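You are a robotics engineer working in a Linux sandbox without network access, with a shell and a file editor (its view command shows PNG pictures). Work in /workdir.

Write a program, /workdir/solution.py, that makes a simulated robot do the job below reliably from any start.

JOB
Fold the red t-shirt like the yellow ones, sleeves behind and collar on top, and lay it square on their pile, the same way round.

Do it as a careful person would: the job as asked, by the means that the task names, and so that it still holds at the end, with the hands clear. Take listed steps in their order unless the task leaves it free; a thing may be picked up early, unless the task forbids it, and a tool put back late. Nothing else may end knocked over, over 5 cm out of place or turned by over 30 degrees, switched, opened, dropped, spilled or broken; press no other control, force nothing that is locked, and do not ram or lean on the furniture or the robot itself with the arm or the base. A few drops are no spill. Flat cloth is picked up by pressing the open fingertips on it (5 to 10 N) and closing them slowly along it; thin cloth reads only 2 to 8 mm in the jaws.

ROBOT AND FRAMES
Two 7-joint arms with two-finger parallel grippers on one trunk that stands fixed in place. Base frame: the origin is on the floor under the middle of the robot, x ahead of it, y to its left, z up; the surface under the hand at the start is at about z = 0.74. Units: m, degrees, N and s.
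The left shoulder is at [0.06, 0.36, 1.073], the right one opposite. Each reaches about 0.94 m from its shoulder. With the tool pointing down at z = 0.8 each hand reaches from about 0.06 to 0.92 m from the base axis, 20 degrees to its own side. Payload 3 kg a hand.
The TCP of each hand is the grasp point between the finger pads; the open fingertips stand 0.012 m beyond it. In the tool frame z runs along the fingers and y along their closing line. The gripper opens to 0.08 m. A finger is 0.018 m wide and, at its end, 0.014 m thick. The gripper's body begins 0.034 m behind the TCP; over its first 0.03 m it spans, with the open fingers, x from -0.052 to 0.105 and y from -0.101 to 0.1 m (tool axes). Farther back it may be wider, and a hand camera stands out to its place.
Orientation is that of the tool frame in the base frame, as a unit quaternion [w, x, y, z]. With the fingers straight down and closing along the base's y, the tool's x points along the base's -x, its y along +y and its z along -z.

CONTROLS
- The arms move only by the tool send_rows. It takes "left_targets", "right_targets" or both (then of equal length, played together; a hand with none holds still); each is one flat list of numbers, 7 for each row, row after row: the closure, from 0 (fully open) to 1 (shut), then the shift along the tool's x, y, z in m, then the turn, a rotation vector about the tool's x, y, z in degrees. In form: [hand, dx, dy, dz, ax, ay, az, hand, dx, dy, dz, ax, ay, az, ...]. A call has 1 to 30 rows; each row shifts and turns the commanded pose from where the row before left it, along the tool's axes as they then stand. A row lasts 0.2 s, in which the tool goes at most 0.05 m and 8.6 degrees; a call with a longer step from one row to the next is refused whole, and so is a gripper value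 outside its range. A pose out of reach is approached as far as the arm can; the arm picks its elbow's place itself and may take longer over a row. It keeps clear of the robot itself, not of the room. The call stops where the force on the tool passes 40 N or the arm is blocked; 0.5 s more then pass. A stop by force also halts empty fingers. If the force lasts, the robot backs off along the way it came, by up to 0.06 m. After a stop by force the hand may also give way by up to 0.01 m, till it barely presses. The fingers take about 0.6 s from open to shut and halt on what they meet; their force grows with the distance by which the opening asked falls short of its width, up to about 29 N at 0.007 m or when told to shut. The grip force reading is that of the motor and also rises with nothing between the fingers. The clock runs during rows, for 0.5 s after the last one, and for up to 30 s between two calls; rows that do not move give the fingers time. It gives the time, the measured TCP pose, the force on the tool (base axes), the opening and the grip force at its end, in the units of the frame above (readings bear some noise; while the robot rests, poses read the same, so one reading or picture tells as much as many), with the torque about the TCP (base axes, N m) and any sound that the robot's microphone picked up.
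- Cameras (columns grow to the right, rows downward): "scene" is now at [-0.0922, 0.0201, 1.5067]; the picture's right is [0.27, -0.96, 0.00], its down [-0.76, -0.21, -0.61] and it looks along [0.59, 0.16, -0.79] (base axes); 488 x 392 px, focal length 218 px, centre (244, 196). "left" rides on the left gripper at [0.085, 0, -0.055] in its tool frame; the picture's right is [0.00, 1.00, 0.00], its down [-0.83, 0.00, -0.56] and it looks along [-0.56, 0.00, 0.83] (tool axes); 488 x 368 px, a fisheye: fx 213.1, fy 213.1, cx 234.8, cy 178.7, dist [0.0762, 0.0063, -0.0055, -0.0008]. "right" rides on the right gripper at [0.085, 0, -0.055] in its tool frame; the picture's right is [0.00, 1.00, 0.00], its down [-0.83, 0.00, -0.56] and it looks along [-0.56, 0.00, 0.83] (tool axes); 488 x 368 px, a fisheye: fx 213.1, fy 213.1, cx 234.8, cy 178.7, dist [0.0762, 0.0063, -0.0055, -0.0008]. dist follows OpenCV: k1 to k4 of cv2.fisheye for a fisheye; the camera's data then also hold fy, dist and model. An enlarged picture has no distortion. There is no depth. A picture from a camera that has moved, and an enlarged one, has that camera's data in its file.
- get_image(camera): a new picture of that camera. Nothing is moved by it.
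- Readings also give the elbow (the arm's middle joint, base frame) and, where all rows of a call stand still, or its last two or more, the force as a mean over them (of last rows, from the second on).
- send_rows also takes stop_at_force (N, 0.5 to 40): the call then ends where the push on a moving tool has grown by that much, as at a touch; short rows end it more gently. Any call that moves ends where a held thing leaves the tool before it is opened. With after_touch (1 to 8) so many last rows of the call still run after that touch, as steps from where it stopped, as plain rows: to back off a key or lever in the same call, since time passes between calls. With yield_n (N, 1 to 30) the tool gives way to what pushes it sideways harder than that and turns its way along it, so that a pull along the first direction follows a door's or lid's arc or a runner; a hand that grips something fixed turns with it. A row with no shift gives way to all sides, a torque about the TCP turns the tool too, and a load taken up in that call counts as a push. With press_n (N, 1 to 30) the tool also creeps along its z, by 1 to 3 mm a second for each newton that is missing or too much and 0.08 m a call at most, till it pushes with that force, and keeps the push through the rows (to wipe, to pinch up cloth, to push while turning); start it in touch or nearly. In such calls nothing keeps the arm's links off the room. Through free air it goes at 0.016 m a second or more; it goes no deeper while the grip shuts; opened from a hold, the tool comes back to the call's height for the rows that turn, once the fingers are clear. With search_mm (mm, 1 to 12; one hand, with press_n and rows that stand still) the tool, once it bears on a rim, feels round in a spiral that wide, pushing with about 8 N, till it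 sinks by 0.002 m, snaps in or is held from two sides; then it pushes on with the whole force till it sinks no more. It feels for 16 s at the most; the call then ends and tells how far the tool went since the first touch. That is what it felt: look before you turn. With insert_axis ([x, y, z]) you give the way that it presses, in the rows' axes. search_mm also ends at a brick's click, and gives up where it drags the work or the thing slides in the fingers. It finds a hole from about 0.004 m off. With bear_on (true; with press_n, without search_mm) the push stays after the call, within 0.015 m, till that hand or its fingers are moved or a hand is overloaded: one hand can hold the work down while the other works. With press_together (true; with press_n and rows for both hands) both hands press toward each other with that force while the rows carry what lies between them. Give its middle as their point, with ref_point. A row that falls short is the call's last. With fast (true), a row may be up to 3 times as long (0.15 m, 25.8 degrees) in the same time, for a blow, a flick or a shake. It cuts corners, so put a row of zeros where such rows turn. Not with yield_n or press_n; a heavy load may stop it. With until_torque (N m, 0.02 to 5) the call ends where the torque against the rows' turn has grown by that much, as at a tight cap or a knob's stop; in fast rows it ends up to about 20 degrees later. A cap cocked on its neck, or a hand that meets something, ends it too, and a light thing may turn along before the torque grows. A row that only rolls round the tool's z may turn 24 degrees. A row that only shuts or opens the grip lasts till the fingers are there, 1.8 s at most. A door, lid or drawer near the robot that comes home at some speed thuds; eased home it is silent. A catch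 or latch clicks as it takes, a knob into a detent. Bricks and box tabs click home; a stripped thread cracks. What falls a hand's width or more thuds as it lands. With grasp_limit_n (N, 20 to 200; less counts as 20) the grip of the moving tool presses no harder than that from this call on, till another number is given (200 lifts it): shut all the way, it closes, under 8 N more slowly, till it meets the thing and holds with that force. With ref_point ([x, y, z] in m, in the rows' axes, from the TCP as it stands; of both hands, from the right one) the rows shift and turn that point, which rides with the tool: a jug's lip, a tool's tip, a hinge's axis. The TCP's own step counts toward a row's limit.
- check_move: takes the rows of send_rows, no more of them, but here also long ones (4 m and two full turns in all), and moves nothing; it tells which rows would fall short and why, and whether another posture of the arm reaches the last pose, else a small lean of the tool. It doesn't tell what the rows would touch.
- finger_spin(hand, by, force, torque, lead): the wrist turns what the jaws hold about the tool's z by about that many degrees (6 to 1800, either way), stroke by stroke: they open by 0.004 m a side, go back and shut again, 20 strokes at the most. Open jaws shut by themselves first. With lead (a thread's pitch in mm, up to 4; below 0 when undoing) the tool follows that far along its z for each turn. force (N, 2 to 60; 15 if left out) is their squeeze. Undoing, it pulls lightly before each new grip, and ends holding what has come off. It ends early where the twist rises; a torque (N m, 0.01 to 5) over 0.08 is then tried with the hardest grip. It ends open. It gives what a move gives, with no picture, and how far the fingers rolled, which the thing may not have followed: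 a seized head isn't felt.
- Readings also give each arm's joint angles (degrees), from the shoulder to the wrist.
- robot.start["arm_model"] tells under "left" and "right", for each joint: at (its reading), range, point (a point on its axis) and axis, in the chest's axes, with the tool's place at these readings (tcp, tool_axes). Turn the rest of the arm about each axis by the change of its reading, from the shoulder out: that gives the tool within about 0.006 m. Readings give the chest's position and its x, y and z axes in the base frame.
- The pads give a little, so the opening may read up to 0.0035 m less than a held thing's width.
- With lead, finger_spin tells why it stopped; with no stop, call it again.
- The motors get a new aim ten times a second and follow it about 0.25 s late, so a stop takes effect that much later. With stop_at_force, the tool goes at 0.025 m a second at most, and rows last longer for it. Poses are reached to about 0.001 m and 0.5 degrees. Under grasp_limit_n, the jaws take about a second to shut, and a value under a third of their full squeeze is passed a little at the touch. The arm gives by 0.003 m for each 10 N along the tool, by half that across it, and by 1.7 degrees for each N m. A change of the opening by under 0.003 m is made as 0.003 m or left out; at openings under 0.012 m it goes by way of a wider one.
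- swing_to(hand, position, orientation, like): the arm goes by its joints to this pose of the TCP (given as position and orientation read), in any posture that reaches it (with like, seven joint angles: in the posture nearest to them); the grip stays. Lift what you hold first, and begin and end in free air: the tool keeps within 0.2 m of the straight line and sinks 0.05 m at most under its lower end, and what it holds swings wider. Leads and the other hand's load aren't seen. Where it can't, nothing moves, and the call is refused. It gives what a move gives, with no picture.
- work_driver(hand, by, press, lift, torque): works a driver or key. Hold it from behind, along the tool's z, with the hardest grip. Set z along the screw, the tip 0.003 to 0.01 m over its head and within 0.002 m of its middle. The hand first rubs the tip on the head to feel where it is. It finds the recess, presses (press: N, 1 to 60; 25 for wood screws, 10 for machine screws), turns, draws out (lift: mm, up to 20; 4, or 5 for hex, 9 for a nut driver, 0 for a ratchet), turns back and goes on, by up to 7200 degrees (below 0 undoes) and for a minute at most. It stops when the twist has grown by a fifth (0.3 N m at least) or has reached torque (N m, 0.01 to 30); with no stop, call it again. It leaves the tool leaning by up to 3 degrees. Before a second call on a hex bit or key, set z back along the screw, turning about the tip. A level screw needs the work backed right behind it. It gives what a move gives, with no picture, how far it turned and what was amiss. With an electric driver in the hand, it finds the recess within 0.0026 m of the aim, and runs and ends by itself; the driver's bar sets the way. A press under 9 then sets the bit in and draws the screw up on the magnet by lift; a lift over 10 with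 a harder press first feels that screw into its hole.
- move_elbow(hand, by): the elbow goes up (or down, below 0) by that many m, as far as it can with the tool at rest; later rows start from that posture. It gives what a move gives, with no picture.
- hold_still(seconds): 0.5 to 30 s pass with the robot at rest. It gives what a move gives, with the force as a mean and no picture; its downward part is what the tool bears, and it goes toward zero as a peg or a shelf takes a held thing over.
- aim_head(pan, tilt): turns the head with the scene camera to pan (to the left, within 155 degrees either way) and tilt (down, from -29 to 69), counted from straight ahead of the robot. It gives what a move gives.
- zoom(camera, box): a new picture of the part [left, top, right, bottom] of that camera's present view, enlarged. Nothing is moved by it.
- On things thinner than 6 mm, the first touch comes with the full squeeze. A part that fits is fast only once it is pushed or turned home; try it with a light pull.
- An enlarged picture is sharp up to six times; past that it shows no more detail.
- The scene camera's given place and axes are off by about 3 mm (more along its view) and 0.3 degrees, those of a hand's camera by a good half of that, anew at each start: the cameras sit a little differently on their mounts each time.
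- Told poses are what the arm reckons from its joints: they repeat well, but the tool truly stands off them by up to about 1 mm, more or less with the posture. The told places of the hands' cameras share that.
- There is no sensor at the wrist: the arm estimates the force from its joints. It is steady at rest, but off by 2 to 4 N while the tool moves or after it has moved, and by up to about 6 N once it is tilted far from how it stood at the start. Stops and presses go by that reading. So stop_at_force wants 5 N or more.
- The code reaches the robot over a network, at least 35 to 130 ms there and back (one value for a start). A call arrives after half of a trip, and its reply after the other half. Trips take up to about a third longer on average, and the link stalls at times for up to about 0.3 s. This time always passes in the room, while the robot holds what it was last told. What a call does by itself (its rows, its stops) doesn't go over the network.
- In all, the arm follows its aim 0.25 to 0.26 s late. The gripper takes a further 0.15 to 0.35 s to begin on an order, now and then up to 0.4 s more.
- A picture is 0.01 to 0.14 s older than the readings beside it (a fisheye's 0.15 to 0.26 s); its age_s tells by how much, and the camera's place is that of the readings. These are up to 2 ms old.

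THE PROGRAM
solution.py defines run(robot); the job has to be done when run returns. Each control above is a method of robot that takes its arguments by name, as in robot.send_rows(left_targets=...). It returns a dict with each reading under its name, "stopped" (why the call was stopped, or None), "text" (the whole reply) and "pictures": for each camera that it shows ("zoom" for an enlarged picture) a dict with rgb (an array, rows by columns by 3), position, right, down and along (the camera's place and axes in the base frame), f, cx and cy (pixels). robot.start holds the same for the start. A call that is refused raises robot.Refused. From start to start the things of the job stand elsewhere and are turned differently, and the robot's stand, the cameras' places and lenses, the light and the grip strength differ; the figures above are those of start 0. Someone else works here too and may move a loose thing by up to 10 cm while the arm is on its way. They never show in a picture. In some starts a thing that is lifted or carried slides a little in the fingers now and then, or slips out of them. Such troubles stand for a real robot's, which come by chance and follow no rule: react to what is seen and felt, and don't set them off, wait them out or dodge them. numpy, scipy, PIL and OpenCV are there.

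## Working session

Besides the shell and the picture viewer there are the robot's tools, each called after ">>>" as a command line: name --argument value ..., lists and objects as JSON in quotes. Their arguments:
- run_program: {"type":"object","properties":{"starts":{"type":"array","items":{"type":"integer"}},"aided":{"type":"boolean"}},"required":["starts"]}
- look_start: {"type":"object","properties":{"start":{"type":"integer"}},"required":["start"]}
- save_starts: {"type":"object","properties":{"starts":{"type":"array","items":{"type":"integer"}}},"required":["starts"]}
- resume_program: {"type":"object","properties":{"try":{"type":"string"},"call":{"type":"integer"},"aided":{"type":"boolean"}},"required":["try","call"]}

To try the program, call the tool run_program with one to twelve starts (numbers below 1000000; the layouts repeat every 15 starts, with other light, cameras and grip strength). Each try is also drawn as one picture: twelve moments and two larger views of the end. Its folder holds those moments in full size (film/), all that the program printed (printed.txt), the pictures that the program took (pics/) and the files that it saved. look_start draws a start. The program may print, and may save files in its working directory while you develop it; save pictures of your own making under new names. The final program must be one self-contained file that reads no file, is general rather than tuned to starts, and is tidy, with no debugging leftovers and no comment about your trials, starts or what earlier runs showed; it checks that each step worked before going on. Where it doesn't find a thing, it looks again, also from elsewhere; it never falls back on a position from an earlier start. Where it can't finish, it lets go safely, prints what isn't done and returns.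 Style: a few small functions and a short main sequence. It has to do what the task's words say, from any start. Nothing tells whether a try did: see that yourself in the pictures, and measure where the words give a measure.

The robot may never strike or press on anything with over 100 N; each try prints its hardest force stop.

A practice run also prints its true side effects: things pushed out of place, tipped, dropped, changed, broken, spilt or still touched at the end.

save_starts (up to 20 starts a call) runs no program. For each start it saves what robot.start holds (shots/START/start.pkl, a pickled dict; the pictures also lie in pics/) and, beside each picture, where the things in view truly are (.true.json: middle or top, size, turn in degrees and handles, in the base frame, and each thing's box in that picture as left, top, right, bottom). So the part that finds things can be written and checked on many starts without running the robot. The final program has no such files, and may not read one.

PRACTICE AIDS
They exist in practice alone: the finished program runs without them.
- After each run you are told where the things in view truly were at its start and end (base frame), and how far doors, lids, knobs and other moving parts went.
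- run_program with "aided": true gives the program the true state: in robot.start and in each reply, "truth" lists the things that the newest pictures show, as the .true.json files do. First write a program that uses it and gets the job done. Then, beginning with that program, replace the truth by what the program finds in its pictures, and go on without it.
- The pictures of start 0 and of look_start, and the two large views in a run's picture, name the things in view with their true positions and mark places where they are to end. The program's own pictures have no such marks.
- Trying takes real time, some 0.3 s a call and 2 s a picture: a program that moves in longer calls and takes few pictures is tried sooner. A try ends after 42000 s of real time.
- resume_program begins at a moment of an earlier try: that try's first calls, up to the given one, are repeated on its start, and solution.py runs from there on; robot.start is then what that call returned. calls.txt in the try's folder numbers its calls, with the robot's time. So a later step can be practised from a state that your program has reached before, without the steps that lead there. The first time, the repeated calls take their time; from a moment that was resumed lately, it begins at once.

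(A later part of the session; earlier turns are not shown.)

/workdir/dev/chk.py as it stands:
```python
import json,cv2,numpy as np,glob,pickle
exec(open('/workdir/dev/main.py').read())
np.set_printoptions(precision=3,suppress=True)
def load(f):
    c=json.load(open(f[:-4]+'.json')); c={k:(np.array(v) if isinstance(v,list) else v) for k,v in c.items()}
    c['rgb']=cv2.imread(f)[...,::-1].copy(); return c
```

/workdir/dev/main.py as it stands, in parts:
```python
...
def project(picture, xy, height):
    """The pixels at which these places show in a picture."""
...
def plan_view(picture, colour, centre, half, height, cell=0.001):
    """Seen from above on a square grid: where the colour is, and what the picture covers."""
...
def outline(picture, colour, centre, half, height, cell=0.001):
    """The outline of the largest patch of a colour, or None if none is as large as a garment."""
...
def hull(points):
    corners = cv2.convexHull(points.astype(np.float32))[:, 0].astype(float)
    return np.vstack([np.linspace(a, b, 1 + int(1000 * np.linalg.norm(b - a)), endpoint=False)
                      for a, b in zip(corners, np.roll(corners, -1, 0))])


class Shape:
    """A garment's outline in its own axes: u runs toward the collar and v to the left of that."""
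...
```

```bash
cd /workdir && cat dev/ends.py dev/fake.py dev/tr.py dev/sh.py; ls runs | tail -30
```

```text
"""Top view of the end state in the top yellow shirt's frame, with extents."""
import sys,glob,json,ast,cv2,numpy as np,os
exec(open('/workdir/dev/chk.py').read())
def zs(d):
    fs=sorted(glob.glob(d+'/pics/*_zoom.png')); return [(f,json.load(open(f[:-4]+'.json'))['position'][2]) for f in fs]
ims=[]; sc=[]
for a in sys.argv[1:]:
  for d in sorted(glob.glob(f'/workdir/runs/{a}*')):
    L=open(d+'/log.txt').read().splitlines() if os.path.exists(d+'/log.txt') else []
    ys=[ast.literal_eval(l[l.index('{'):]) for l in L if l.startswith('true end folded')]
    if not ys: print(d,'no end'); continue
    y=max(ys,key=lambda y:y['centre'][2]); yaw=y['yaw']+90; c=np.array(y['centre'][:2]); M=np.array([unit(yaw),unit(yaw+90)])
    Z=zs(d); f=[f for f,z in Z if 0.97<z<1.4][-1]; P=load(f)
    t=np.arange(0.16,-0.16,-0.0008); U,V=np.meshgrid(t,t,indexing='ij'); xy=c+np.dstack([U,V])@M
    px=project(P,xy,0.05).astype(np.float32); im=cv2.remap(P['rgb'],px,None,cv2.INTER_LINEAR)[...,::-1].copy()
    im=np.clip(im*(150/np.percentile(im[...,2],60)),0,255).astype(np.uint8)
    k=lambda u,v:(int((0.16-v)/0.0008),int((0.16-u)/0.0008))
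    cv2.rectangle(im,k(.1145,.0945),k(-.1145,-.0945),(255,255,255),1); cv2.putText(im,d[-11:],(4,16),0,0.55,(255,255,255),1); ims.append(im)
    q=1000*(outline(P,'red',c,0.2,0.05)-c)@M.T
    e=np.array([q[:,0].min()+114.5,q[:,0].max()-114.5,q[:,1].min()+94.5,q[:,1].max()-94.5])
    print(d[-11:],'edges fold/collar/right/left',e.round().astype(int),'size',np.ptp(q,axis=0).round(),'yaw',round(Shape(hull(q/1000),0).yaw,1))
    s=[f for f,z in Z if z>1.4][-1]; s=cv2.imread(s); kk=min(400/s.shape[1],330/s.shape[0]); s=cv2.resize(s,None,fx=kk,fy=kk,interpolation=cv2.INTER_AREA); cc=np.zeros((330,400,3),np.uint8); cc[:s.shape[0],:s.shape[1]]=s; cv2.putText(cc,d[-11:],(4,16),0,0.55,(255,255,255),1); sc.append(cc)
def sheet(ims,out,cols=4):
    while len(ims)%cols: ims.append(np.zeros_like(ims[0]))
    cv2.imwrite(out,np.vstack([np.hstack(ims[i:i+cols]) for i in range(0,len(ims),cols)]))
sheet(ims,'/tmp/s.png'); sheet(sc,'/tmp/t.png')
"""Kinematic stand-in: checks row limits and the program's flow on drawn outlines."""
import sys,pickle,json,os,copy,numpy as np,cv2
from scipy.spatial.transform import Rotation as Rot
def u2(d): return np.array([np.cos(np.radians(d)),np.sin(np.radians(d))])
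HALF=[(0,.1665),(.26,.1665),(.247,.203),(.337,.256),(.432,.068),(.447,.053),(.43,0)]
FOLD=[(0,.09),(.425,.09),(.432,.068),(.447,.053),(.43,0)]
def both(l,r): return np.array(l+[(u,-v) for u,v in r[::-1]])
B=[(-.113,.09),(.092,.09),(.098,.068),(.113,.053),(.098,0)]; B=both(B,B)
def yaw_of(R): x=R.apply([0,1,0]); return np.degrees(np.arctan2(x[1],x[0]))
class Fake:
    class Refused(Exception): pass
    def __init__(s,i,aided=True):
        s.start=pickle.load(open(f'/workdir/shots/{i}/start.pkl','rb'))
        s.T=json.load(open(f'/workdir/shots/{i}/pics/000_scene.true.json'))['things']; s.start['truth']=s.T
        c=np.array(s.T[0]['own_corners']); s.o=(c[0]+c[1])[:2]/2; d=np.array(s.T[0]['neck'][:2])-s.o; s.yaw=np.degrees(np.arctan2(d[1],d[0]))
        s.r={k:v for k,v in s.start.items() if k not in('pictures','arm_model')}; s.stage=0; s.t=0; s.calls=0; s.Y=max(s.T[1:3],key=lambda t:t['centre'][2])
        s.P={h:np.array(s.r[h+'_position']) for h in('left','right')}
        s.R={h:Rot.from_quat(np.roll(s.r[h+'_orientation'],-1)) for h in s.P}; s.c={h:0 for h in s.P}; s.trace=[]; s.where={}; s.bad={}; s.span={h:[9,0] for h in s.P}
        s.start['pictures']={n:s.render(s.cam(n)) for n in ('scene','left','right')}
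    def polys(s):
        M=np.array([u2(s.yaw),u2(s.yaw+90)]); Y=s.Y; MY=np.array([u2(Y['yaw']+90),u2(Y['yaw']+180)])
        out=[(B@MY+Y['centre'][:2],0.782,(190,152,62))]
        if s.stage<3: p=[both(HALF,HALF),both(FOLD,HALF),both(FOLD,FOLD)][s.stage]@M+s.o; z=0.743
        else: p=B@M+s.o; z=0.79 if np.linalg.norm(s.o-Y['centre'][:2])<0.1 else 0.748
        return out+[(p,z,(160,62,52))]
    def cam(s,n):
        c={k:v for k,v in s.start['pictures'][n].items()}
        if n!='scene':
            R=s.R[n]; c.update(position=s.P[n]+R.apply([0.085,0,-0.055]),right=R.apply([0,1,0]),down=R.apply([-0.827,0,-0.562]),along=R.apply([-0.562,0,0.827]))
        return c
    def render(s,c):
        h,w=c['rgb'].shape[:2]; X,Y=np.meshgrid(np.arange(w),np.arange(h)); x=(X-c['cx'])/c['f']; y=(Y-c['cy'])/c['f']; z=np.ones_like(x)
        if 'dist' in c:
            td=np.hypot(x,y)+1e-9; th=td.copy(); k=c['dist']
            for _ in range(8): th=np.minimum(td/(1+k[0]*th**2+k[1]*th**4+k[2]*th**6+k[3]*th**8),1.5)
            x,y,z=x/td*np.sin(th),y/td*np.sin(th),np.cos(th)
        D=x[...,None]*c['right']+y[...,None]*c['down']+z[...,None]*c['along']; im=np.empty((h,w,3),np.uint8); im[:]=(170,126,78)
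        for p,zz,col in s.polys():
            t=(zz-c['position'][2])/np.minimum(D[...,2],-1e-3); W=c['position'][:2]+t[...,None]*D[...,:2]
            g=np.zeros((2000,2000),np.uint8); cv2.fillPoly(g,[np.round((p+1)*1000).astype(np.int32)],1)
            m=cv2.remap(g,((W[...,0]+1)*1000).astype(np.float32),((W[...,1]+1)*1000).astype(np.float32),cv2.INTER_NEAREST)>0
            im[m]=col
        c['rgb']=im; return c
    def links(s,h):
        z=s.R[h].apply([0,0,1]); S=np.array([0.06,0.36 if h=='left' else -0.36,1.073]); a=s.P[h]-0.207*z; d=a-S; d-=z*(d@z); W=a-0.088*d/np.linalg.norm(d)
        e=W-S; L=min(np.linalg.norm(e),0.718); e/=np.linalg.norm(e); n=np.array([0,0,1])-e*e[2]; n/=np.linalg.norm(n); x=(L*L+0.3266**2-0.3928**2)/(2*L)
        E=S+e*x+n*np.sqrt(max(0.3266**2-x*x,0)); t=np.linspace(0,1,12)[:,None]; k=np.cross([0,0,1],e); k/=np.linalg.norm(k)
        return np.vstack([E+(W-E)*t,W+k*(0.08*t-0.02)]),s.P[h]-z*(0.1+0.17*t)
    def gap(s):
        (a,b),(c,d)=s.links('left'),s.links('right'); f=lambda p,q:np.linalg.norm(p[:,None]-q[None],axis=2).min()
        return min(f(a,d),f(b,c),f(a,c))
    def reply(s,**k):
        s.calls+=1
        for h in s.P:
            s.r[h+'_position']=list(s.P[h]); s.r[h+'_orientation']=list(np.roll(s.R[h].as_quat(),1)); s.r[h+'_width']=max(0.08*(1-s.c[h]),0.003); s.r[h+'_grip_force']=25.0*(s.c[h]>0.99)
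        s.r['time']=round(s.t,1); return {**s.r,'stopped':None,'pictures':{},'truth':s.T,**k}
    def get_image(s,camera): return s.reply(pictures={camera:s.render(s.cam(camera))})
    def zoom(s,camera,box):
        c=s.cam(camera); c.pop('dist',None); k=0.9*min(488/(box[2]-box[0]),392/(box[3]-box[1])); assert k>0
        c.update(f=c['f']*k,cx=(c['cx']-(box[0]+box[2])/2)*k+244,cy=(c['cy']-(box[1]+box[3])/2)*k+196,rgb=np.zeros((392,488,3)))
        return s.reply(pictures={'zoom':s.render(c)})
    def hold_still(s,seconds): s.t+=seconds; return s.reply()
    def aim_head(s,pan,tilt): return s.reply()
    def swing_to(s,hand,position,orientation,like): s.P[hand]=np.array(position); s.R[hand]=Rot.from_quat(np.roll(orientation,-1)); return s.reply()
    def send_rows(s,left_targets=None,right_targets=None,fast=False,**kw):
        rows={h:np.reshape(t,(-1,7)) for h,t in(('left',left_targets),('right',right_targets)) if t is not None}
        n={len(r) for r in rows.values()}; assert len(n)==1; n=n.pop(); assert 1<=n<=30; opened=False
        for i in range(n):
            for h,r in rows.items():
                c,d,a=r[i,0],r[i,1:4],r[i,4:]; k=3 if fast else 1
                assert 0<=c<=1,c; assert np.linalg.norm(d)<=0.05*k,(h,i,d); assert np.linalg.norm(a)<=8.6*k,(h,i,a)
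                p,y=s.P[h][:2],yaw_of(s.R[h]); s.P[h]=s.P[h]+s.R[h].apply(d); s.R[h]=s.R[h]*Rot.from_rotvec(a,degrees=True)
                if ('press_n' in kw and c==0) or (s.stage>=3 and 'press_n' not in kw and c>0.99):
                    t=(yaw_of(s.R[h])-y+180)%360-180; s.o=s.P[h][:2]+(s.o-p)@np.array([u2(t),u2(t+90)]); s.yaw+=t
                if s.c[h]>0.99 and c<0.99:
                    opened=True; s.at=np.mean([s.P[x][:2] for x in rows],0)
                s.c[h]=c
                if h==list(rows)[-1]:
                    g=s.gap(); k=(s.stage,'X','gap',True)
                    if g<0.15: s.bad[k]=min(s.bad.get(k,g),g)
                    if g<0.135 and '-g' in sys.argv and s.bad[k]==g: s.where[k[0]]=(round(g,3),s.calls,i,n,list(rows),np.round(s.P['left'],2).tolist(),np.round(s.P['right'],2).tolist())
                w=np.linalg.norm((s.P[h]+s.R[h].apply([0,0,-0.21]))[:2]-[0.06,0.36 if h=='left' else -0.36]); s.span[h]=[min(s.span[h][0],w),max(s.span[h][1],w)]
                if (w<0.335 or w>0.77) and s.t>6: k=(s.stage,h[0],'shut' if c>.99 else 'open',w>.5); s.bad[k]=(max if w>.5 else min)(s.bad.get(k,w),round(w,2))
                if 'stop_at_force' in kw and s.P[h][2]<0.795: return s.reply(stopped='touch')
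            s.t+=0.2; s.trace.append((s.t,{h:(s.P[h].copy(),s.R[h]) for h in s.P}))
        if opened and s.stage==2: s.o=s.at+0.085*u2(s.yaw); s.yaw+=180
        s.stage+=opened; s.t+=0.6; return s.reply()
if __name__=='__main__':
    os.chdir('/tmp'); src=open('/workdir/solution.py').read(); verbose='-v' in sys.argv
    for a in sys.argv[1:]:
        if a[0]=='-': continue
        open('log.txt','w').close(); g={}; exec(src,g); r=Fake(int(a)); g['run'](r)
        print('==',a,'time',round(r.t),'calls',r.calls,'stage',r.stage,' '.join(f'{k[0]}{k[1]}-{k[2]}:{v:.2f}' for k,v in r.bad.items()),'end off',np.round(r.o-r.Y['centre'][:2],3),round((r.yaw-r.Y['yaw']-90+180)%360-180,1))
        for k,v in r.where.items(): print('     ',k,v)
        if verbose: print(''.join(l for l in open('log.txt') if l[0] not in ' ['))
import sys,re,ast,glob,numpy as np
def u2(d): return np.array([np.cos(np.radians(d)),np.sin(np.radians(d))])
def show(d):
    L=open(d+'/log.txt').read().splitlines(); out=[]
    ys=[ast.literal_eval(l[l.index('{'):]) for l in L if l.startswith('true end folded')]
    for l in L:
        m=re.match(r'true (\w+) small red',l)
        if not m: continue
        r=ast.literal_eval(l[l.index('{'):]); c=np.array(r['corners'])[:,:2]; n=np.array(r['neck'][:2]); o=np.array(r['own_corners'])[:,:2]
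        k=np.argsort(np.linalg.norm(c-n,axis=1)); near,far=c[k[:2]],c[k[2:]]
        a=near.mean(0)-far.mean(0); yaw=np.degrees(np.arctan2(a[1],a[0])); org=c.mean(0); tag=m[1]
        if tag=='end' and ys: y=max(ys,key=lambda y:y['centre'][2]); yaw=y['yaw']+90; org=np.array(y['centre'][:2])
        M=np.array([u2(yaw),u2(yaw+90)]).T; f=lambda p:np.round(1000*(p-org)@M).astype(int)
        nr,fr=sorted(f(near).tolist(),key=lambda p:-p[1]),sorted(f(far).tolist(),key=lambda p:-p[1])
        print(f"{d[-11:]} {tag:6s} collarL/R {str(nr):26s} foldL/R {str(fr):28s} neck {str(f(n)):10s} hem {str(f(o[:2].mean(0))):10s} hem-neck {str(f(o[:2].mean(0))-f(n)):10s} top {r['top_z']} z{r['centre'][2]} open {r['lies_open']}")
for a in sys.argv[1:]:
    for d in sorted(glob.glob(f'/workdir/runs/{a}*')): show(d)
import sys,glob,cv2,numpy as np
run=sys.argv[1]; cols=int(sys.argv[2]) if len(sys.argv)>2 else 4
fs=sorted(glob.glob(f'/workdir/runs/{run}*/pics/*_zoom.png'))
if len(sys.argv)>3: fs=fs[int(sys.argv[3]):]
w,h=420,340; ims=[]
for f in fs:
    im=cv2.imread(f); k=min(w/im.shape[1],h/im.shape[0]); im=cv2.resize(im,None,fx=k,fy=k,interpolation=cv2.INTER_AREA)
    c=np.zeros((h,w,3),np.uint8); c[:im.shape[0],:im.shape[1]]=im; cv2.putText(c,f.split('/')[-3][:3]+' '+f.split('/')[-1][:3],(4,16),0,0.55,(255,255,255),1); ims.append(c)
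while len(ims)%cols: ims.append(np.zeros((h,w,3),np.uint8))
cv2.imwrite('/tmp/s.png',np.vstack([np.hstack(ims[i:i+cols]) for i in range(0,len(ims),cols)]))
008_start27
008_start28
009_start30
009_start31
009_start33
009_start35
009_start36
009_start37
009_start38
009_start40
009_start41
009_start42
009_start43
009_start44
010_start43
011_start43
012_start43
013_start43
014_start45
014_start47
014_start48
014_start49
014_start50
014_start52
014_start54
014_start55
014_start56
014_start57
014_start59
014_start60
```

```bash
cd /workdir && sed -n 296,425p dev/main.py; cat dev/chk.py; ls runs/014_start59 runs/014_start59/pics | head -80
```

```text
def by_collar(points):
    """The shape of a garment whose collar shows in its outline."""
    return max((Shape(points, about) for about in (0, 90, 180, -90)), key=Shape.notch)


def edge_shift(picture, shape, xy, height, half, slack=0.025):
    """How far a hand's camera shows the cloth near xy to lie from its outline; None if it doesn't fit."""
    red, seen = plan_view(picture, "red", xy, half, height)
    ignored = cv2.dilate(plan_view(picture, "yellow", xy, half, height)[0].astype(np.uint8), np.ones((7, 7), np.uint8))
    votes = np.where(red, 1, -1) * (seen & (ignored == 0))
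    expected = np.full(np.add(red.shape, round(2000 * slack)), -1, np.float32)
    cv2.fillPoly(expected, [np.round((shape.points - xy + half + slack) * 1000).astype(np.int32)], 1)
    fits = cv2.matchTemplate(expected, votes.astype(np.float32), cv2.TM_CCORR) / max(np.count_nonzero(votes), 1)
    ticks = slack - np.arange(len(fits)) / 1000
    shifts = np.dstack(np.meshgrid(ticks, ticks)).reshape(-1, 2)
    best = np.argmax(fits.ravel() - 0.1 / half ** 2 * (shifts ** 2).sum(1))
    return shifts[best] if fits.flat[best] > 0.8 and abs(shifts[best]).max() < slack - 0.002 else None


def see_pile(arms, xy, height):
    """The pile's shape; its rounded edges are widest a little below its top."""
    return by_collar(look_down(arms, xy, "yellow", height - 0.01))


def survey_pile(arms):
    """Feel how high the pile is, and see its shape from above."""
    xy = find(arms, "yellow", 0.03).mean(0)
    for _ in range(3):
        xy = look_down(arms, xy, "yellow", 0.03).mean(0)
        above = Pose(xy, 0.105, 0, easy_lean("right", xy, 0), 0.03)
        arms.move({"right": [above]})
        arms.move({"right": [above._replace(height=FINGERTIP)]}, step=0.0015, stop_at_force=6)
        height = arms.pose("right").height - FINGERTIP
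        arms.move({"right": [above]})
        pile = see_pile(arms, xy, height)
        if 0.008 < height < 0.085 and np.linalg.norm(pile.middle - xy) < 0.05:
            return pile, height
    raise NotDone("the top of the pile was not felt")


# ---------------------------------------------------------------- handling cloth

def pinch_once(arms, shape, grips, how, view):
    """Hover, correct the aim by the hands' cameras, press on the cloth and gather its edge."""
    ways, shifts = {}, {}
    for hand, grip in grips.items():
        tips = grip.edge - (how.inside + how.gather / 2) * unit(grip.out)
        hover = Pose(tips + FINGERTIP * np.radians(grip.lean), how.thickness + 0.045, grip.yaw, grip.lean, how.gather)
        ways[hand] = [hover._replace(height=0.1), hover, hover]
    if not arms.move(ways):
        return None
    for hand, grip in grips.items():
        picture = arms.robot.get_image(camera=hand)["pictures"][hand]
        shifts[hand] = edge_shift(picture, shape, grip.edge, how.thickness, view)
        if shifts[hand] is None:
            return None
        hover = ways[hand][-1]
        ways[hand] = [hover._replace(xy=hover.xy + shifts[hand], height=how.thickness + rise) for rise in (0.027, 0.018)]
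    if not arms.move(ways):
        return None
    # The hand follows the closing fingers, so that the inner one stays where it is.
    openings = [how.gather] * 4 + [*np.linspace(how.gather, 0.01, int(how.gather / 0.0065) + 1)] + [0] * 4
    for hand, grip in grips.items():
        here = arms.pose(hand)
        ways[hand] = [here._replace(xy=here.xy - (how.gather - max(before, 0.004)) / 2 * unit(grip.out), opening=opening)
                      for before, opening in zip(openings, openings[1:])]
    arms.move(ways, press_n=how.force)
    return shifts


def pinch(arms, shape, grips, how, view=0.05):
    """Pinch the cloth with each of these hands; an empty one tries again with a wider bite.

    Gives where each hand then stands on the shape, or None, with the hands open, if the cloth
    wasn't there or wasn't caught.
    """
    holds = {}
    for _ in range(3):
        shifts = pinch_once(arms, shape, {hand: grips[hand] for hand in grips if hand not in holds}, how, view)
        if shifts is None:
            break
        holds.update({hand: arms.pose(hand).xy - shift for hand, shift in shifts.items() if arms.holds(hand)})
        if len(holds) == len(grips):
            return holds
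        how = how._replace(inside=how.inside + 0.003, gather=how.gather + 0.007)
    let_go(arms, {hand: grip.out for hand, grip in grips.items()}, sweep=0)
    return None


def slide(arms, places, height, turn):
    """Press the right hand's open fingertips on the cloth and take it through these places; gives the turn made."""
    yaws = np.linspace(-0.75 * turn, 0.25 * turn, len(places))
    way = [Pose(xy, height + 0.027, yaw, UPRIGHT, OPEN) for xy, yaw in zip(places, yaws)]
    pressed = arms.move({"right": [way[0]._replace(height=height + 0.09), way[0]]})
    if pressed:
        arms.move({"right": way[:1] * 5 + way}, step=0.014, press_n=OPT["spin"])
    here = arms.pose("right")
    arms.move({"right": [here._replace(height=here.height + 0.09)]})
    return here.yaw - yaws[0] if pressed else 0


# ---------------------------------------------------------------- folding

def loose_edges(shirt, side, line):
    """Grips on the sleeve and the hem's corner, as far as they stick out past a fold line."""
    out = side * (shirt.v - line)
    upper = shirt.u > shirt.u.min() + 0.45 * shirt.length
    far, near = ("left", "right")[::side]
    grips = {}
    for hand, part, end, reach, liked in ((far, upper, 1, 0.037, 8), (near, ~upper, -1, 0.016, 0)):
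        loose = part & (out > 0.035)
        if loose.any():
            corner = shirt.points[loose][np.argmax((out + 0.2 * end * shirt.u)[loose])]
            first, edge, last = (shirt.rim(corner, r, -end * shirt.along) for r in (0.01, reach, 0.055))
            slant = np.clip(wrap(heading(last - first) - shirt.yaw, 180), -35, 35)
            landing = edge - 2 * (edge @ shirt.across - line) * shirt.across
            lean = easy_lean(hand, np.array([edge, landing]), shirt.yaw + slant, liked)
            grips[hand] = Grip(edge, shirt.yaw + side * 90 + slant, shirt.yaw + slant, lean)
    return grips


def fold_flap(arms, shirt, side, line, grips):
    """Carry one side of the shirt over the fold line."""
    holds = pinch(arms, shirt, grips, FLAT_PINCH)
    if holds is None:
        return
    ways, strokes = {}, {}
    for hand, grip in grips.items():
import json,cv2,numpy as np,glob,pickle
exec(open('/workdir/dev/main.py').read())
np.set_printoptions(precision=3,suppress=True)
def load(f):
    c=json.load(open(f[:-4]+'.json')); c={k:(np.array(v) if isinstance(v,list) else v) for k,v in c.items()}
    c['rgb']=cv2.imread(f)[...,::-1].copy(); return c
runs/014_start59:
calls.txt
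end.npy
film
film.png
log.txt
pics
printed.txt
solution.py

runs/014_start59/pics:
000_left.json
000_left.png
000_right.json
000_right.png
000_scene.json
000_scene.png
001_scene.json
001_scene.png
002_zoom.json
002_zoom.png
004_right.json
004_right.png
005_zoom.json
005_zoom.png
013_right.json
013_right.png
014_zoom.json
014_zoom.png
017_scene.json
017_scene.png
018_zoom.json
018_zoom.png
020_left.json
020_left.png
021_right.json
021_right.png
031_scene.json
031_scene.png
032_zoom.json
032_zoom.png
034_right.json
034_right.png
035_left.json
035_left.png
046_scene.json
046_scene.png
047_zoom.json
047_zoom.png
048_scene.json
048_scene.png
050_left.json
050_left.png
051_right.json
051_right.png
055_zoom.json
055_zoom.png
056_zoom.json
056_zoom.png
059_scene.json
059_scene.png
060_zoom.json
060_zoom.png
067_scene.json
067_scene.png
068_zoom.json
068_zoom.png
070_right.json
070_right.png
071_zoom.json
071_zoom.png
072_right.json
072_right.png
075_right.json
075_right.png
076_zoom.json
076_zoom.png
083_right.json
083_right.png
084_zoom.json
```

```bash
cd /workdir && cat runs/014_start59/log.txt | cut -c1-260; cat runs/014_start59/printed.txt
```

```text
layout 14 [([0.564, -0.439, 0.771], -21.0), ([0.574, -0.436, 0.75], -24.0)]
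variant 1 Pinch(inside=0.004, gather=0.044, thickness=0.005, force=8) {'inset': 0.02, 'dip': 5, 'lean': 5, 'end': 0.04, 'past': 0.01, 'aside': -0.01} {'spin': 10, 'bearing': -135, 'out': -115, 'carry': 0.09, 'axle': 0.04, 'over': (0.0, -0.004)}
  [2.3 7s n=7 ] R [ 0.603 -0.425  1.01 ] w=79.9 g=0 Fz=-0.3 q=[0, 18, -5, 100, 0, 86, -6] 
  [4.0 14s n=4 ] R [ 0.561 -0.437  0.845] w=30.0 g=0 Fz=0.2 q=[-3, 16, -5, 136, 2, 28, -11] 
  [10.7 29s n=30 ] R [ 0.561 -0.437  0.8  ] w=30.0 g=0 Fz=0.9 q=[-3, 23, -4, 135, 4, 22, -11] 
  [13.1 42s n=30 ] R [ 0.561 -0.437  0.791] w=29.8 g=0 Fz=1.6 q=[-4, 24, -4, 134, 4, 21, -12] FAILED stopped in row 9 (right hand): the force on the tool changed by as much as was asked; the  'time: 13.1\nleft_position: [0.5582, 0.3315, 1.0746]\nleft_orientati
  [14.2 48s n=2 ] R [ 0.56  -0.436  0.844] w=30.0 g=0 Fz=-1.0 q=[-3, 16, -4, 136, 3, 27, -11] 
  [15.8 54s n=4 ] R [ 0.61  -0.436  1.01 ] w=79.9 g=0 Fz=-0.8 q=[-1, 19, -5, 98, -1, 86, -7] 
pile mid=[ 0.5616 -0.4366] yaw=-20.9 L=0.222 W=0.183 notch 0.01 height 0.0394
  [17.7 62s n=5 ] R [ 0.62  -0.32   1.011] w=79.9 g=0 Fz=0.3 q=[5, 6, -1, 120, 0, 53, 4] 
  [18.9 65s n=3 ] L [0.62 0.32 1.01] w=79.9 g=0 Fz=0.4 q=[0, 6, 4, 120, 0, 53, 4] 
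  [23.3 76s n=17 ] L [0.604 0.254 0.788] w=33.1 g=0 Fz=-0.9 q=[6, 31, 4, 120, 5, 34, 34] | R [0.306 0.184 0.787] w=33.1 g=0 Fz=1.1 q=[49, 36, 15, 115, -18, 31, 77] 
shift [ 0.006 -0.005]
shift [ 0.003 -0.001]
  [24.6 89s n=2 ] L [0.609 0.249 0.761] w=33.1 g=0 Fz=-0.2 q=[6, 35, 4, 118, 5, 32, 34] | R [0.309 0.184 0.761] w=33.1 g=0 Fz=1.1 q=[50, 39, 14, 114, -18, 28, 78] 
  [28.3 215s n=13 press] L [0.616 0.237 0.756] w=3.1 g=43 Fz=6.9 q=[7, 37, 3, 115, 4, 33, 36] | R [0.31  0.17  0.755] w=3.6 g=43 Fz=6.9 q=[49, 38, 13, 116, -19, 26, 78] 
pinch (0.006, 0.033, 0.003, 7) {'left': (3.1, 43, [7.0, 4.0]), 'right': (3.6, 43, [0.0, 0.0])} 
  [31.7 365s n=14 ] L [0.611 0.035 0.773] w=3.1 g=43 Fz=-0.3 q=[18, 45, 13, 97, -12, 46, 6] | R [0.308 0.104 0.773] w=3.6 g=43 Fz=1.5 q=[45, 29, 14, 129, -18, 22, 77] 
  [34.3 451s n=7 ] L [0.589 0.001 0.809] w=20.2 g=0 Fz=-0.6 q=[21, 41, 14, 98, -12, 49, 9] | R [0.306 0.064 0.808] w=19.7 g=0 Fz=-0.1 q=[41, 20, 16, 138, -15, 22, 73] 
flap 1 ['left', 'right']
  [36.7 462s n=9 ] L [0.619 0.321 1.009] w=20.2 g=0 Fz=-0.9 q=[0, 6, 4, 120, 0, 53, 4] 
  [40.7 471s n=13 ] R [ 0.62  -0.32   1.009] w=19.7 g=0 Fz=0.1 q=[5, 6, -1, 120, 0, 53, 4] 
  [44.8 483s n=16 ] R [ 0.592 -0.178  0.787] w=33.6 g=0 Fz=-0.4 q=[15, 31, 2, 119, 9, 34, 43] | L [ 0.296 -0.093  0.788] w=34.1 g=0 Fz=0.5 q=[40, 27, 19, 133, -23, 22, 77] 
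shift [ 0.002 -0.004]
shift [ 0.002 -0.003]
  [46.3 496s n=2 ] R [ 0.594 -0.182  0.762] w=33.6 g=0 Fz=0.5 q=[15, 35, 2, 118, 9, 31, 43] | L [ 0.296 -0.096  0.761] w=34.1 g=0 Fz=-0.1 q=[42, 31, 17, 131, -25, 20, 79] 
  [49.9 616s n=13 press] R [ 0.602 -0.168  0.756] w=4.1 g=15 Fz=7.9 q=[16, 37, 2, 115, 9, 31, 44] | L [ 0.297 -0.083  0.755] w=3.4 g=43 Fz=8.4 q=[42, 31, 15, 133, -26, 18, 79] 
pinch (0.006, 0.033, 0.003, 7) {'right': (4.1, 15, [7.0, -4.0]), 'left': (3.4, 43, [0.0, -0.0])} 
  [54.5 816s n=16 ] R [0.606 0.033 0.772] w=3.8 g=13 Fz=0.9 q=[26, 50, 11, 87, -10, 51, 10] | L [ 0.298 -0.014  0.773] w=3.4 g=43 Fz=-0.2 q=[36, 22, 16, 145, -25, 14, 74] 
  [62.1 1054s n=7 ] R [0.586 0.068 0.808] w=19.7 g=0 Fz=-0.1 q=[28, 47, 12, 87, -9, 54, 13] | L [0.299 0.026 0.808] w=20.4 g=0 Fz=0.0 q=[27, 13, 22, 152, -18, 15, 66] 
flap -1 ['right', 'left']
  [65.5 1064s n=10 ] R [ 0.621 -0.318  1.01 ] w=19.7 g=0 Fz=-0.2 q=[3, 6, 0, 120, 0, 53, 4] 
  [69.2 1074s n=12 ] L [0.62 0.32 1.01] w=20.4 g=0 Fz=0.1 q=[-2, 6, 6, 120, 0, 53, 4] 
strip mid=[0.4998 0.0395] yaw=-1.3 L=0.442 W=0.186 widths [0.1711 0.1762 0.1802 0.1791 0.1811] neck off 0.011
true strip small red  {'centre': [0.514, 0.034, 0.747], 'corners': [[0.283, -0.041, 0.742], [0.698, -0.063, 0.751], [0.713, 0.116, 0.75], [0.287, 0.126, 0.753]], 'top_z': 0.777, 'own_corners': [[0.287, 0.013, 0.765], [0.294, 0.069, 0.764], [0.619, -0.026, 0.74
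true strip folded yel {'centre': [0.564, -0.439, 0.771], 'yaw': -111.0}
true strip folded yel {'centre': [0.574, -0.436, 0.75], 'yaw': -114.0}
  [74.3 1091s n=16 ] L [0.686 0.107 0.789] w=44.9 g=0 Fz=-0.8 q=[2, 48, 21, 92, -13, 45, -63] | R [ 0.68 -0.04  0.79] w=44.9 g=0 Fz=0.7 q=[11, 50, 17, 87, -9, 46, -58] 
shift [ 0.01  -0.007]
shift [ 0.004 -0.007]
  [75.6 1116s n=2 ] L [0.697 0.1   0.763] w=44.9 g=0 Fz=-1.3 q=[4, 53, 20, 87, -14, 45, -63] | R [ 0.685 -0.046  0.763] w=44.9 g=0 Fz=1.0 q=[11, 53, 17, 85, -10, 45, -59] 
  [79.5 1297s n=14 press] L [0.679 0.099 0.756] w=4.8 g=43 Fz=7.1 q=[3, 51, 20, 92, -14, 42, -62] | R [ 0.665 -0.044  0.757] w=7.0 g=22 Fz=7.0 q=[11, 51, 17, 90, -10, 41, -58] 
pinch (0.004, 0.044, 0.005, 8) {'left': (4.8, 43, [5.0, 5.0]), 'right': (7.0, 22, [5.0, -5.0])} 
  [82.8 1451s n=11 ] L [0.708 0.096 0.878] w=4.8 g=43 Fz=-1.2 q=[4, 37, 19, 98, -16, 38, -60] | R [ 0.698 -0.048  0.877] w=6.7 g=21 Fz=0.3 q=[12, 38, 15, 95, -12, 38, -55] 
hem [0.405  0.0432] expected [0.4    0.0426] draw [ 0.1213 -0.0028]
  [86.1 1618s n=12 ] L [0.448 0.097 0.78 ] w=4.8 g=43 Fz=0.2 q=[8, 24, 20, 142, -16, 12, -48] | R [ 0.443 -0.046  0.781] w=6.7 g=20 Fz=1.3 q=[18, 25, 17, 138, -13, 14, -41] 
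  [88.5 1732s n=7 ] L [0.398 0.099 0.815] w=19.7 g=0 Fz=-0.7 q=[4, 14, 29, 152, -10, 12, -49] | R [ 0.393 -0.046  0.816] w=19.7 g=0 Fz=-0.3 q=[17, 16, 22, 147, -9, 14, -40] 
fold_over True
  [92.3 1771s n=16 ] L [0.62 0.32 1.01] w=19.7 g=0 Fz=-0.4 q=[-19, 6, 23, 120, -3, 53, 6] 
  [96.0 1781s n=15 ] R [ 0.621 -0.319  1.01 ] w=19.7 g=0 Fz=-0.7 q=[-8, 6, 12, 119, -2, 54, 5] 
  [98.8 1791s n=9 ] R [0.536 0.038 0.992] w=79.7 g=0 Fz=-1.4 q=[15, 31, 25, 87, 2, 82, 38] 
bundle mid=[0.4861 0.0373] yaw=181.4 L=0.241 W=0.193 from above mid=[0.4863 0.0329] yaw=180.7 L=0.236 W=0.194
true folded small red  {'centre': [0.499, 0.029, 0.753], 'corners': [[0.384, 0.109, 0.752], [0.392, -0.06, 0.759], [0.596, -0.059, 0.764], [0.593, 0.127, 0.746]], 'top_z': 0.777, 'own_corners': [[0.417, 0.017, 0.754], [0.422, 0.062, 0.748], [0.469, -0.024, 0.7
  [102.1 1804s n=11 ] R [ 0.613 -0.436  1.007] w=79.7 g=0 Fz=0.5 q=[-13, 20, 7, 97, -4, 87, -4] 
  [106.9 1832s n=19 ] R [0.485 0.036 0.774] w=79.7 g=0 Fz=1.9 q=[15, 38, 25, 117, -32, 31, -55] 
  [113.5 2141s n=30 press] R [ 0.732 -0.17   0.76 ] w=79.4 g=0 Fz=8.8 q=[13, 51, 2, 88, -2, 40, 13] 
  [115.9 2248s n=9 press] R [ 0.823 -0.248  0.76 ] w=79.4 g=0 Fz=9.7 q=[12, 66, -6, 59, 7, 54, 45] 
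  [116.9 2284s n=2 ] R [ 0.822 -0.25   0.844] w=79.7 g=0 Fz=-0.9 q=[12, 56, -6, 64, 6, 59, 45] 
slid [0.4861 0.0373] to [ 0.8216 -0.2492] -160.1 made -160.3
  [118.9 2289s n=6 ] R [ 0.792 -0.25   0.992] w=79.7 g=0 Fz=1.4 q=[8, 39, 0, 71, 0, 68, 7] 
staged mid=[ 0.8157 -0.2402] yaw=26.0 L=0.230 W=0.189 about 21
true staged small red  {'centre': [0.808, -0.243, 0.753], 'corners': [[0.684, -0.205, 0.764], [0.764, -0.37, 0.744], [0.943, -0.273, 0.753], [0.862, -0.116, 0.76]], 'top_z': 0.778, 'own_corners': [[0.876, -0.192, 0.752], [0.891, -0.238, 0.748], [0.817, -0.183,
true staged folded yel {'centre': [0.564, -0.439, 0.771], 'yaw': -111.0}
true staged folded yel {'centre': [0.574, -0.436, 0.75], 'yaw': -114.0}
  [121.3 2300s n=6 ] R [ 0.612 -0.436  1.009] w=79.7 g=0 Fz=-0.1 q=[-2, 19, -5, 98, -1, 86, -7] 
  [124.1 2312s n=9 ] R [ 0.77  -0.35   0.792] w=49.7 g=0 Fz=1.4 q=[0, 49, 0, 85, 6, 45, -5] 
shift [ 0.001 -0.001]
  [125.2 2348s n=2 ] R [ 0.772 -0.349  0.766] w=49.7 g=0 Fz=1.8 q=[0, 53, 0, 83, 6, 43, -6] 
  [129.1 2603s n=15 press] R [ 0.774 -0.327  0.759] w=6.2 g=29 Fz=8.9 q=[1, 54, 0, 83, 6, 42, -4] 
pinch (-0.006, 0.05, 0.008, 9) {'right': (6.2, 29, [0.0, -5.0])} 
  [134.2 2936s n=22 ] R [ 0.468 -0.465  0.806] w=6.0 g=28 Fz=2.5 q=[-2, 13, -10, 151, 9, 15, 24] 
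  [136.7 3071s n=7 ] R [ 0.434 -0.497  0.84 ] w=30.0 g=0 Fz=0.6 q=[-4, 4, -15, 156, 3, 19, 23] 
towed True from mid=[ 0.8157 -0.2402] yaw=26.0 L=0.230 W=0.189 to mid=[ 0.5621 -0.436 ] yaw=-20.8 L=0.222 W=0.184
  [139.5 3090s n=7 ] R [ 0.614 -0.436  1.027] w=79.7 g=0 Fz=0.3 q=[0, 19, -7, 95, 0, 89, -7] 
on pile mid=[ 0.5571 -0.456 ] yaw=-24.0 L=0.235 W=0.196
true end small red  {'centre': [0.55, -0.45, 0.793], 'corners': [[0.423, -0.493, 0.789], [0.607, -0.577, 0.784], [0.682, -0.408, 0.797], [0.498, -0.33, 0.801]], 'top_z': 0.818, 'own_corners': [[0.639, -0.47, 0.792], [0.607, -0.512, 0.79], [0.601, -0.42, 0.804]
true end folded yel {'centre': [0.564, -0.439, 0.771], 'yaw': -111.0}
true end folded yel {'centre': [0.574, -0.436, 0.75], 'yaw': -114.0}
  [143.3 3105s n=7 ] L [0.62  0.32  1.045] w=19.7 g=0 Fz=-1.1 q=[-19, 4, 23, 117, -2, 58, 5] | R [ 0.614 -0.436  1.062] w=20.2 g=0 Fz=0.2 q=[0, 18, -7, 92, -1, 94, -7] 
  [144.5 3108s n=2 ] L [0.62  0.32  1.011] w=19.7 g=0 Fz=0.4 q=[-18, 6, 23, 120, -3, 53, 6] 
  [146.1 3113s n=5 ] R [ 0.619 -0.32   1.01 ] w=20.2 g=0 Fz=0.9 q=[6, 6, -2, 120, 0, 53, 3] 
Not done: the folded shirt doesn't lie square on the pile
```

```bash
cd /workdir && cp dev/main.py dev/main_014.py && cat > /tmp/m.py <<'EOF'
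exec(open('/workdir/dev/chk.py').read())
import os
rows=[]
for d in sorted(glob.glob('/workdir/shots/*'),key=lambda d:int(d.split('/')[-1])):
    P=load(d+'/pics/000_scene.png')
    r,g,b=cv2.split(cv2.GaussianBlur(P['rgb'].astype(np.float32),(0,0),0.8)+2)
    k=r*b/g/g; q=g/r
    pts=outline(P,'red',np.array([0.6,-0.1]),0.75,0.003,0.004)
    m=np.zeros(r.shape,np.uint8); cv2.fillPoly(m,[project(P,pts,0.003).round().astype(np.int32)],1)
    ins=(cv2.erode(m,np.ones((5,5),np.uint8))>0)&(q<0.62)
    mask,seen=plan_view(P,'red',np.array([0.6,-0.1]),0.75,0.003,0.004)
    mask=cv2.morphologyEx(mask.astype(np.uint8),cv2.MORPH_OPEN,np.ones((3,3),np.uint8))
    a=sorted([cv2.contourArea(c)*16e-6 for c in cv2.findContours(mask,cv2.RETR_EXTERNAL,cv2.CHAIN_APPROX_NONE)[0]])[::-1]
    fl=project(P,np.dstack(np.meshgrid(np.linspace(0.08,0.18,20),np.linspace(-0.15,0.15,40))).reshape(-1,2),0).round().astype(int)
    fl=fl[(fl[:,1]<392)&(fl[:,0]<488)&(fl.min(1)>=0)]
    kf,qf=k[fl[:,1],fl[:,0]],q[fl[:,1],fl[:,0]]
    rows.append((int(d.split('/')[-1]),*np.percentile(k[ins],[2,50]),*np.percentile(q[ins],[50,98]),np.median(kf),np.median(qf),a[0],a[1] if len(a)>1 else 0))
rows=np.array(rows); np.set_printoptions(precision=3,suppress=True,linewidth=150)
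print('start shirt k2 k50 q50 q98 | floor k q | area1 area2')
print(rows.min(0)); print(rows.max(0)); print(rows[np.argsort(-rows[:,-1])[:10]])
EOF
python3 /tmp/m.py
```

```text
start shirt k2 k50 q50 q98 | floor k q | area1 area2
[0.    1.9   2.    0.355 0.372 0.974 0.822 0.146 0.   ]
[259.      2.208   2.312   0.426   0.454   1.128   1.016   0.156   0.007]
[[229.      2.208   2.312   0.355   0.372   1.128   0.822   0.154   0.007]
 [ 13.      2.183   2.276   0.372   0.388   1.092   0.875   0.153   0.002]
 [222.      2.085   2.221   0.384   0.404   1.08    0.888   0.151   0.001]
 [228.      2.157   2.257   0.383   0.4     1.082   0.906   0.153   0.001]
 [205.      2.149   2.254   0.384   0.404   1.09    0.933   0.151   0.   ]
 [250.      2.063   2.172   0.396   0.414   1.066   0.914   0.153   0.   ]
 [226.      2.101   2.196   0.371   0.388   1.067   0.865   0.151   0.   ]
 [237.      2.062   2.17    0.373   0.389   1.064   0.857   0.154   0.   ]
 [230.      2.109   2.243   0.401   0.422   1.081   0.958   0.15    0.   ]
 [216.      2.051   2.133   0.391   0.408   1.048   0.9     0.152   0.   ]]
```

```bash
cd /workdir && cat > /tmp/m2.py <<'EOF'
exec(open('/workdir/dev/chk.py').read())
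def cm(K,Q):
    def f(rgb,colour):
        r, g, b = cv2.split(cv2.GaussianBlur(rgb.astype(np.float32), (0, 0), 0.8) + 2)
        if colour=='red': return (r*b>K*g*g)&(g<Q*r)
        return (r * b < 0.68 * g * g) & (b < 0.55 * g) & (g < r)
    return f
for K,Q in((1.35,.56),(1.45,.54),(1.5,.53),(1.6,.52)):
    colour_mask=cm(K,Q); rows=[]
    for d in sorted(glob.glob('/workdir/shots/*'),key=lambda d:int(d.split('/')[-1])):
        P=load(d+'/pics/000_scene.png')
        mask,seen=plan_view(P,'red',np.array([0.6,-0.1]),0.75,0.003,0.004)
        mask=cv2.morphologyEx(mask.astype(np.uint8),cv2.MORPH_OPEN,np.ones((3,3),np.uint8))
        a=sorted([cv2.contourArea(c)*16e-6 for c in cv2.findContours(mask,cv2.RETR_EXTERNAL,cv2.CHAIN_APPROX_NONE)[0]])[::-1]
        rows.append((a[0],a[1] if len(a)>1 else 0,sum(a[1:])))
    rows=np.array(rows); print(K,Q,rows.min(0),rows.mean(0),rows.max(0)*1000)
    out=[]
    for d in sorted(glob.glob('/workdir/runs/014*')):
        fs=sorted(glob.glob(d+'/pics/*_zoom.png')); Z=[(f,load(f)) for f in fs]
        P=[p for f,p in Z if 0.97<p['position'][2]<1.4][-1]
        e=np.load(d+'/end.npy'); s=Shape(hull(outline(P,'red',e.mean(0),0.2,0.05)),0)
        P=[p for f,p in Z if p['position'][2]>1.4][1]; t=Shape(outline(P,'red',np.array([0.5,0]),0.45,0.003),0)
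        out.append((s.length,s.width,t.length,t.width))
    print('   ',1000*np.mean(out,0))
EOF
python3 /tmp/m2.py
```

```text
1.35 0.56 [0.146 0.    0.   ] [0.151 0.    0.   ] [155.584   6.768  11.632]
    [228.142 193.65  447.881 514.578]
1.45 0.54 [0.143 0.    0.   ] [0.148 0.    0.   ] [153.656   0.      0.   ]
    [227.625 193.375 446.502 513.534]
1.5 0.53 [0.142 0.    0.   ] [0.147 0.    0.   ] [152.736   0.      0.   ]
    [227.358 193.116 445.602 513.273]
1.6 0.52 [0.14 0.   0.  ] [0.145 0.    0.   ] [151.424   0.      0.   ]
    [226.932 192.751 444.898 512.573]
```

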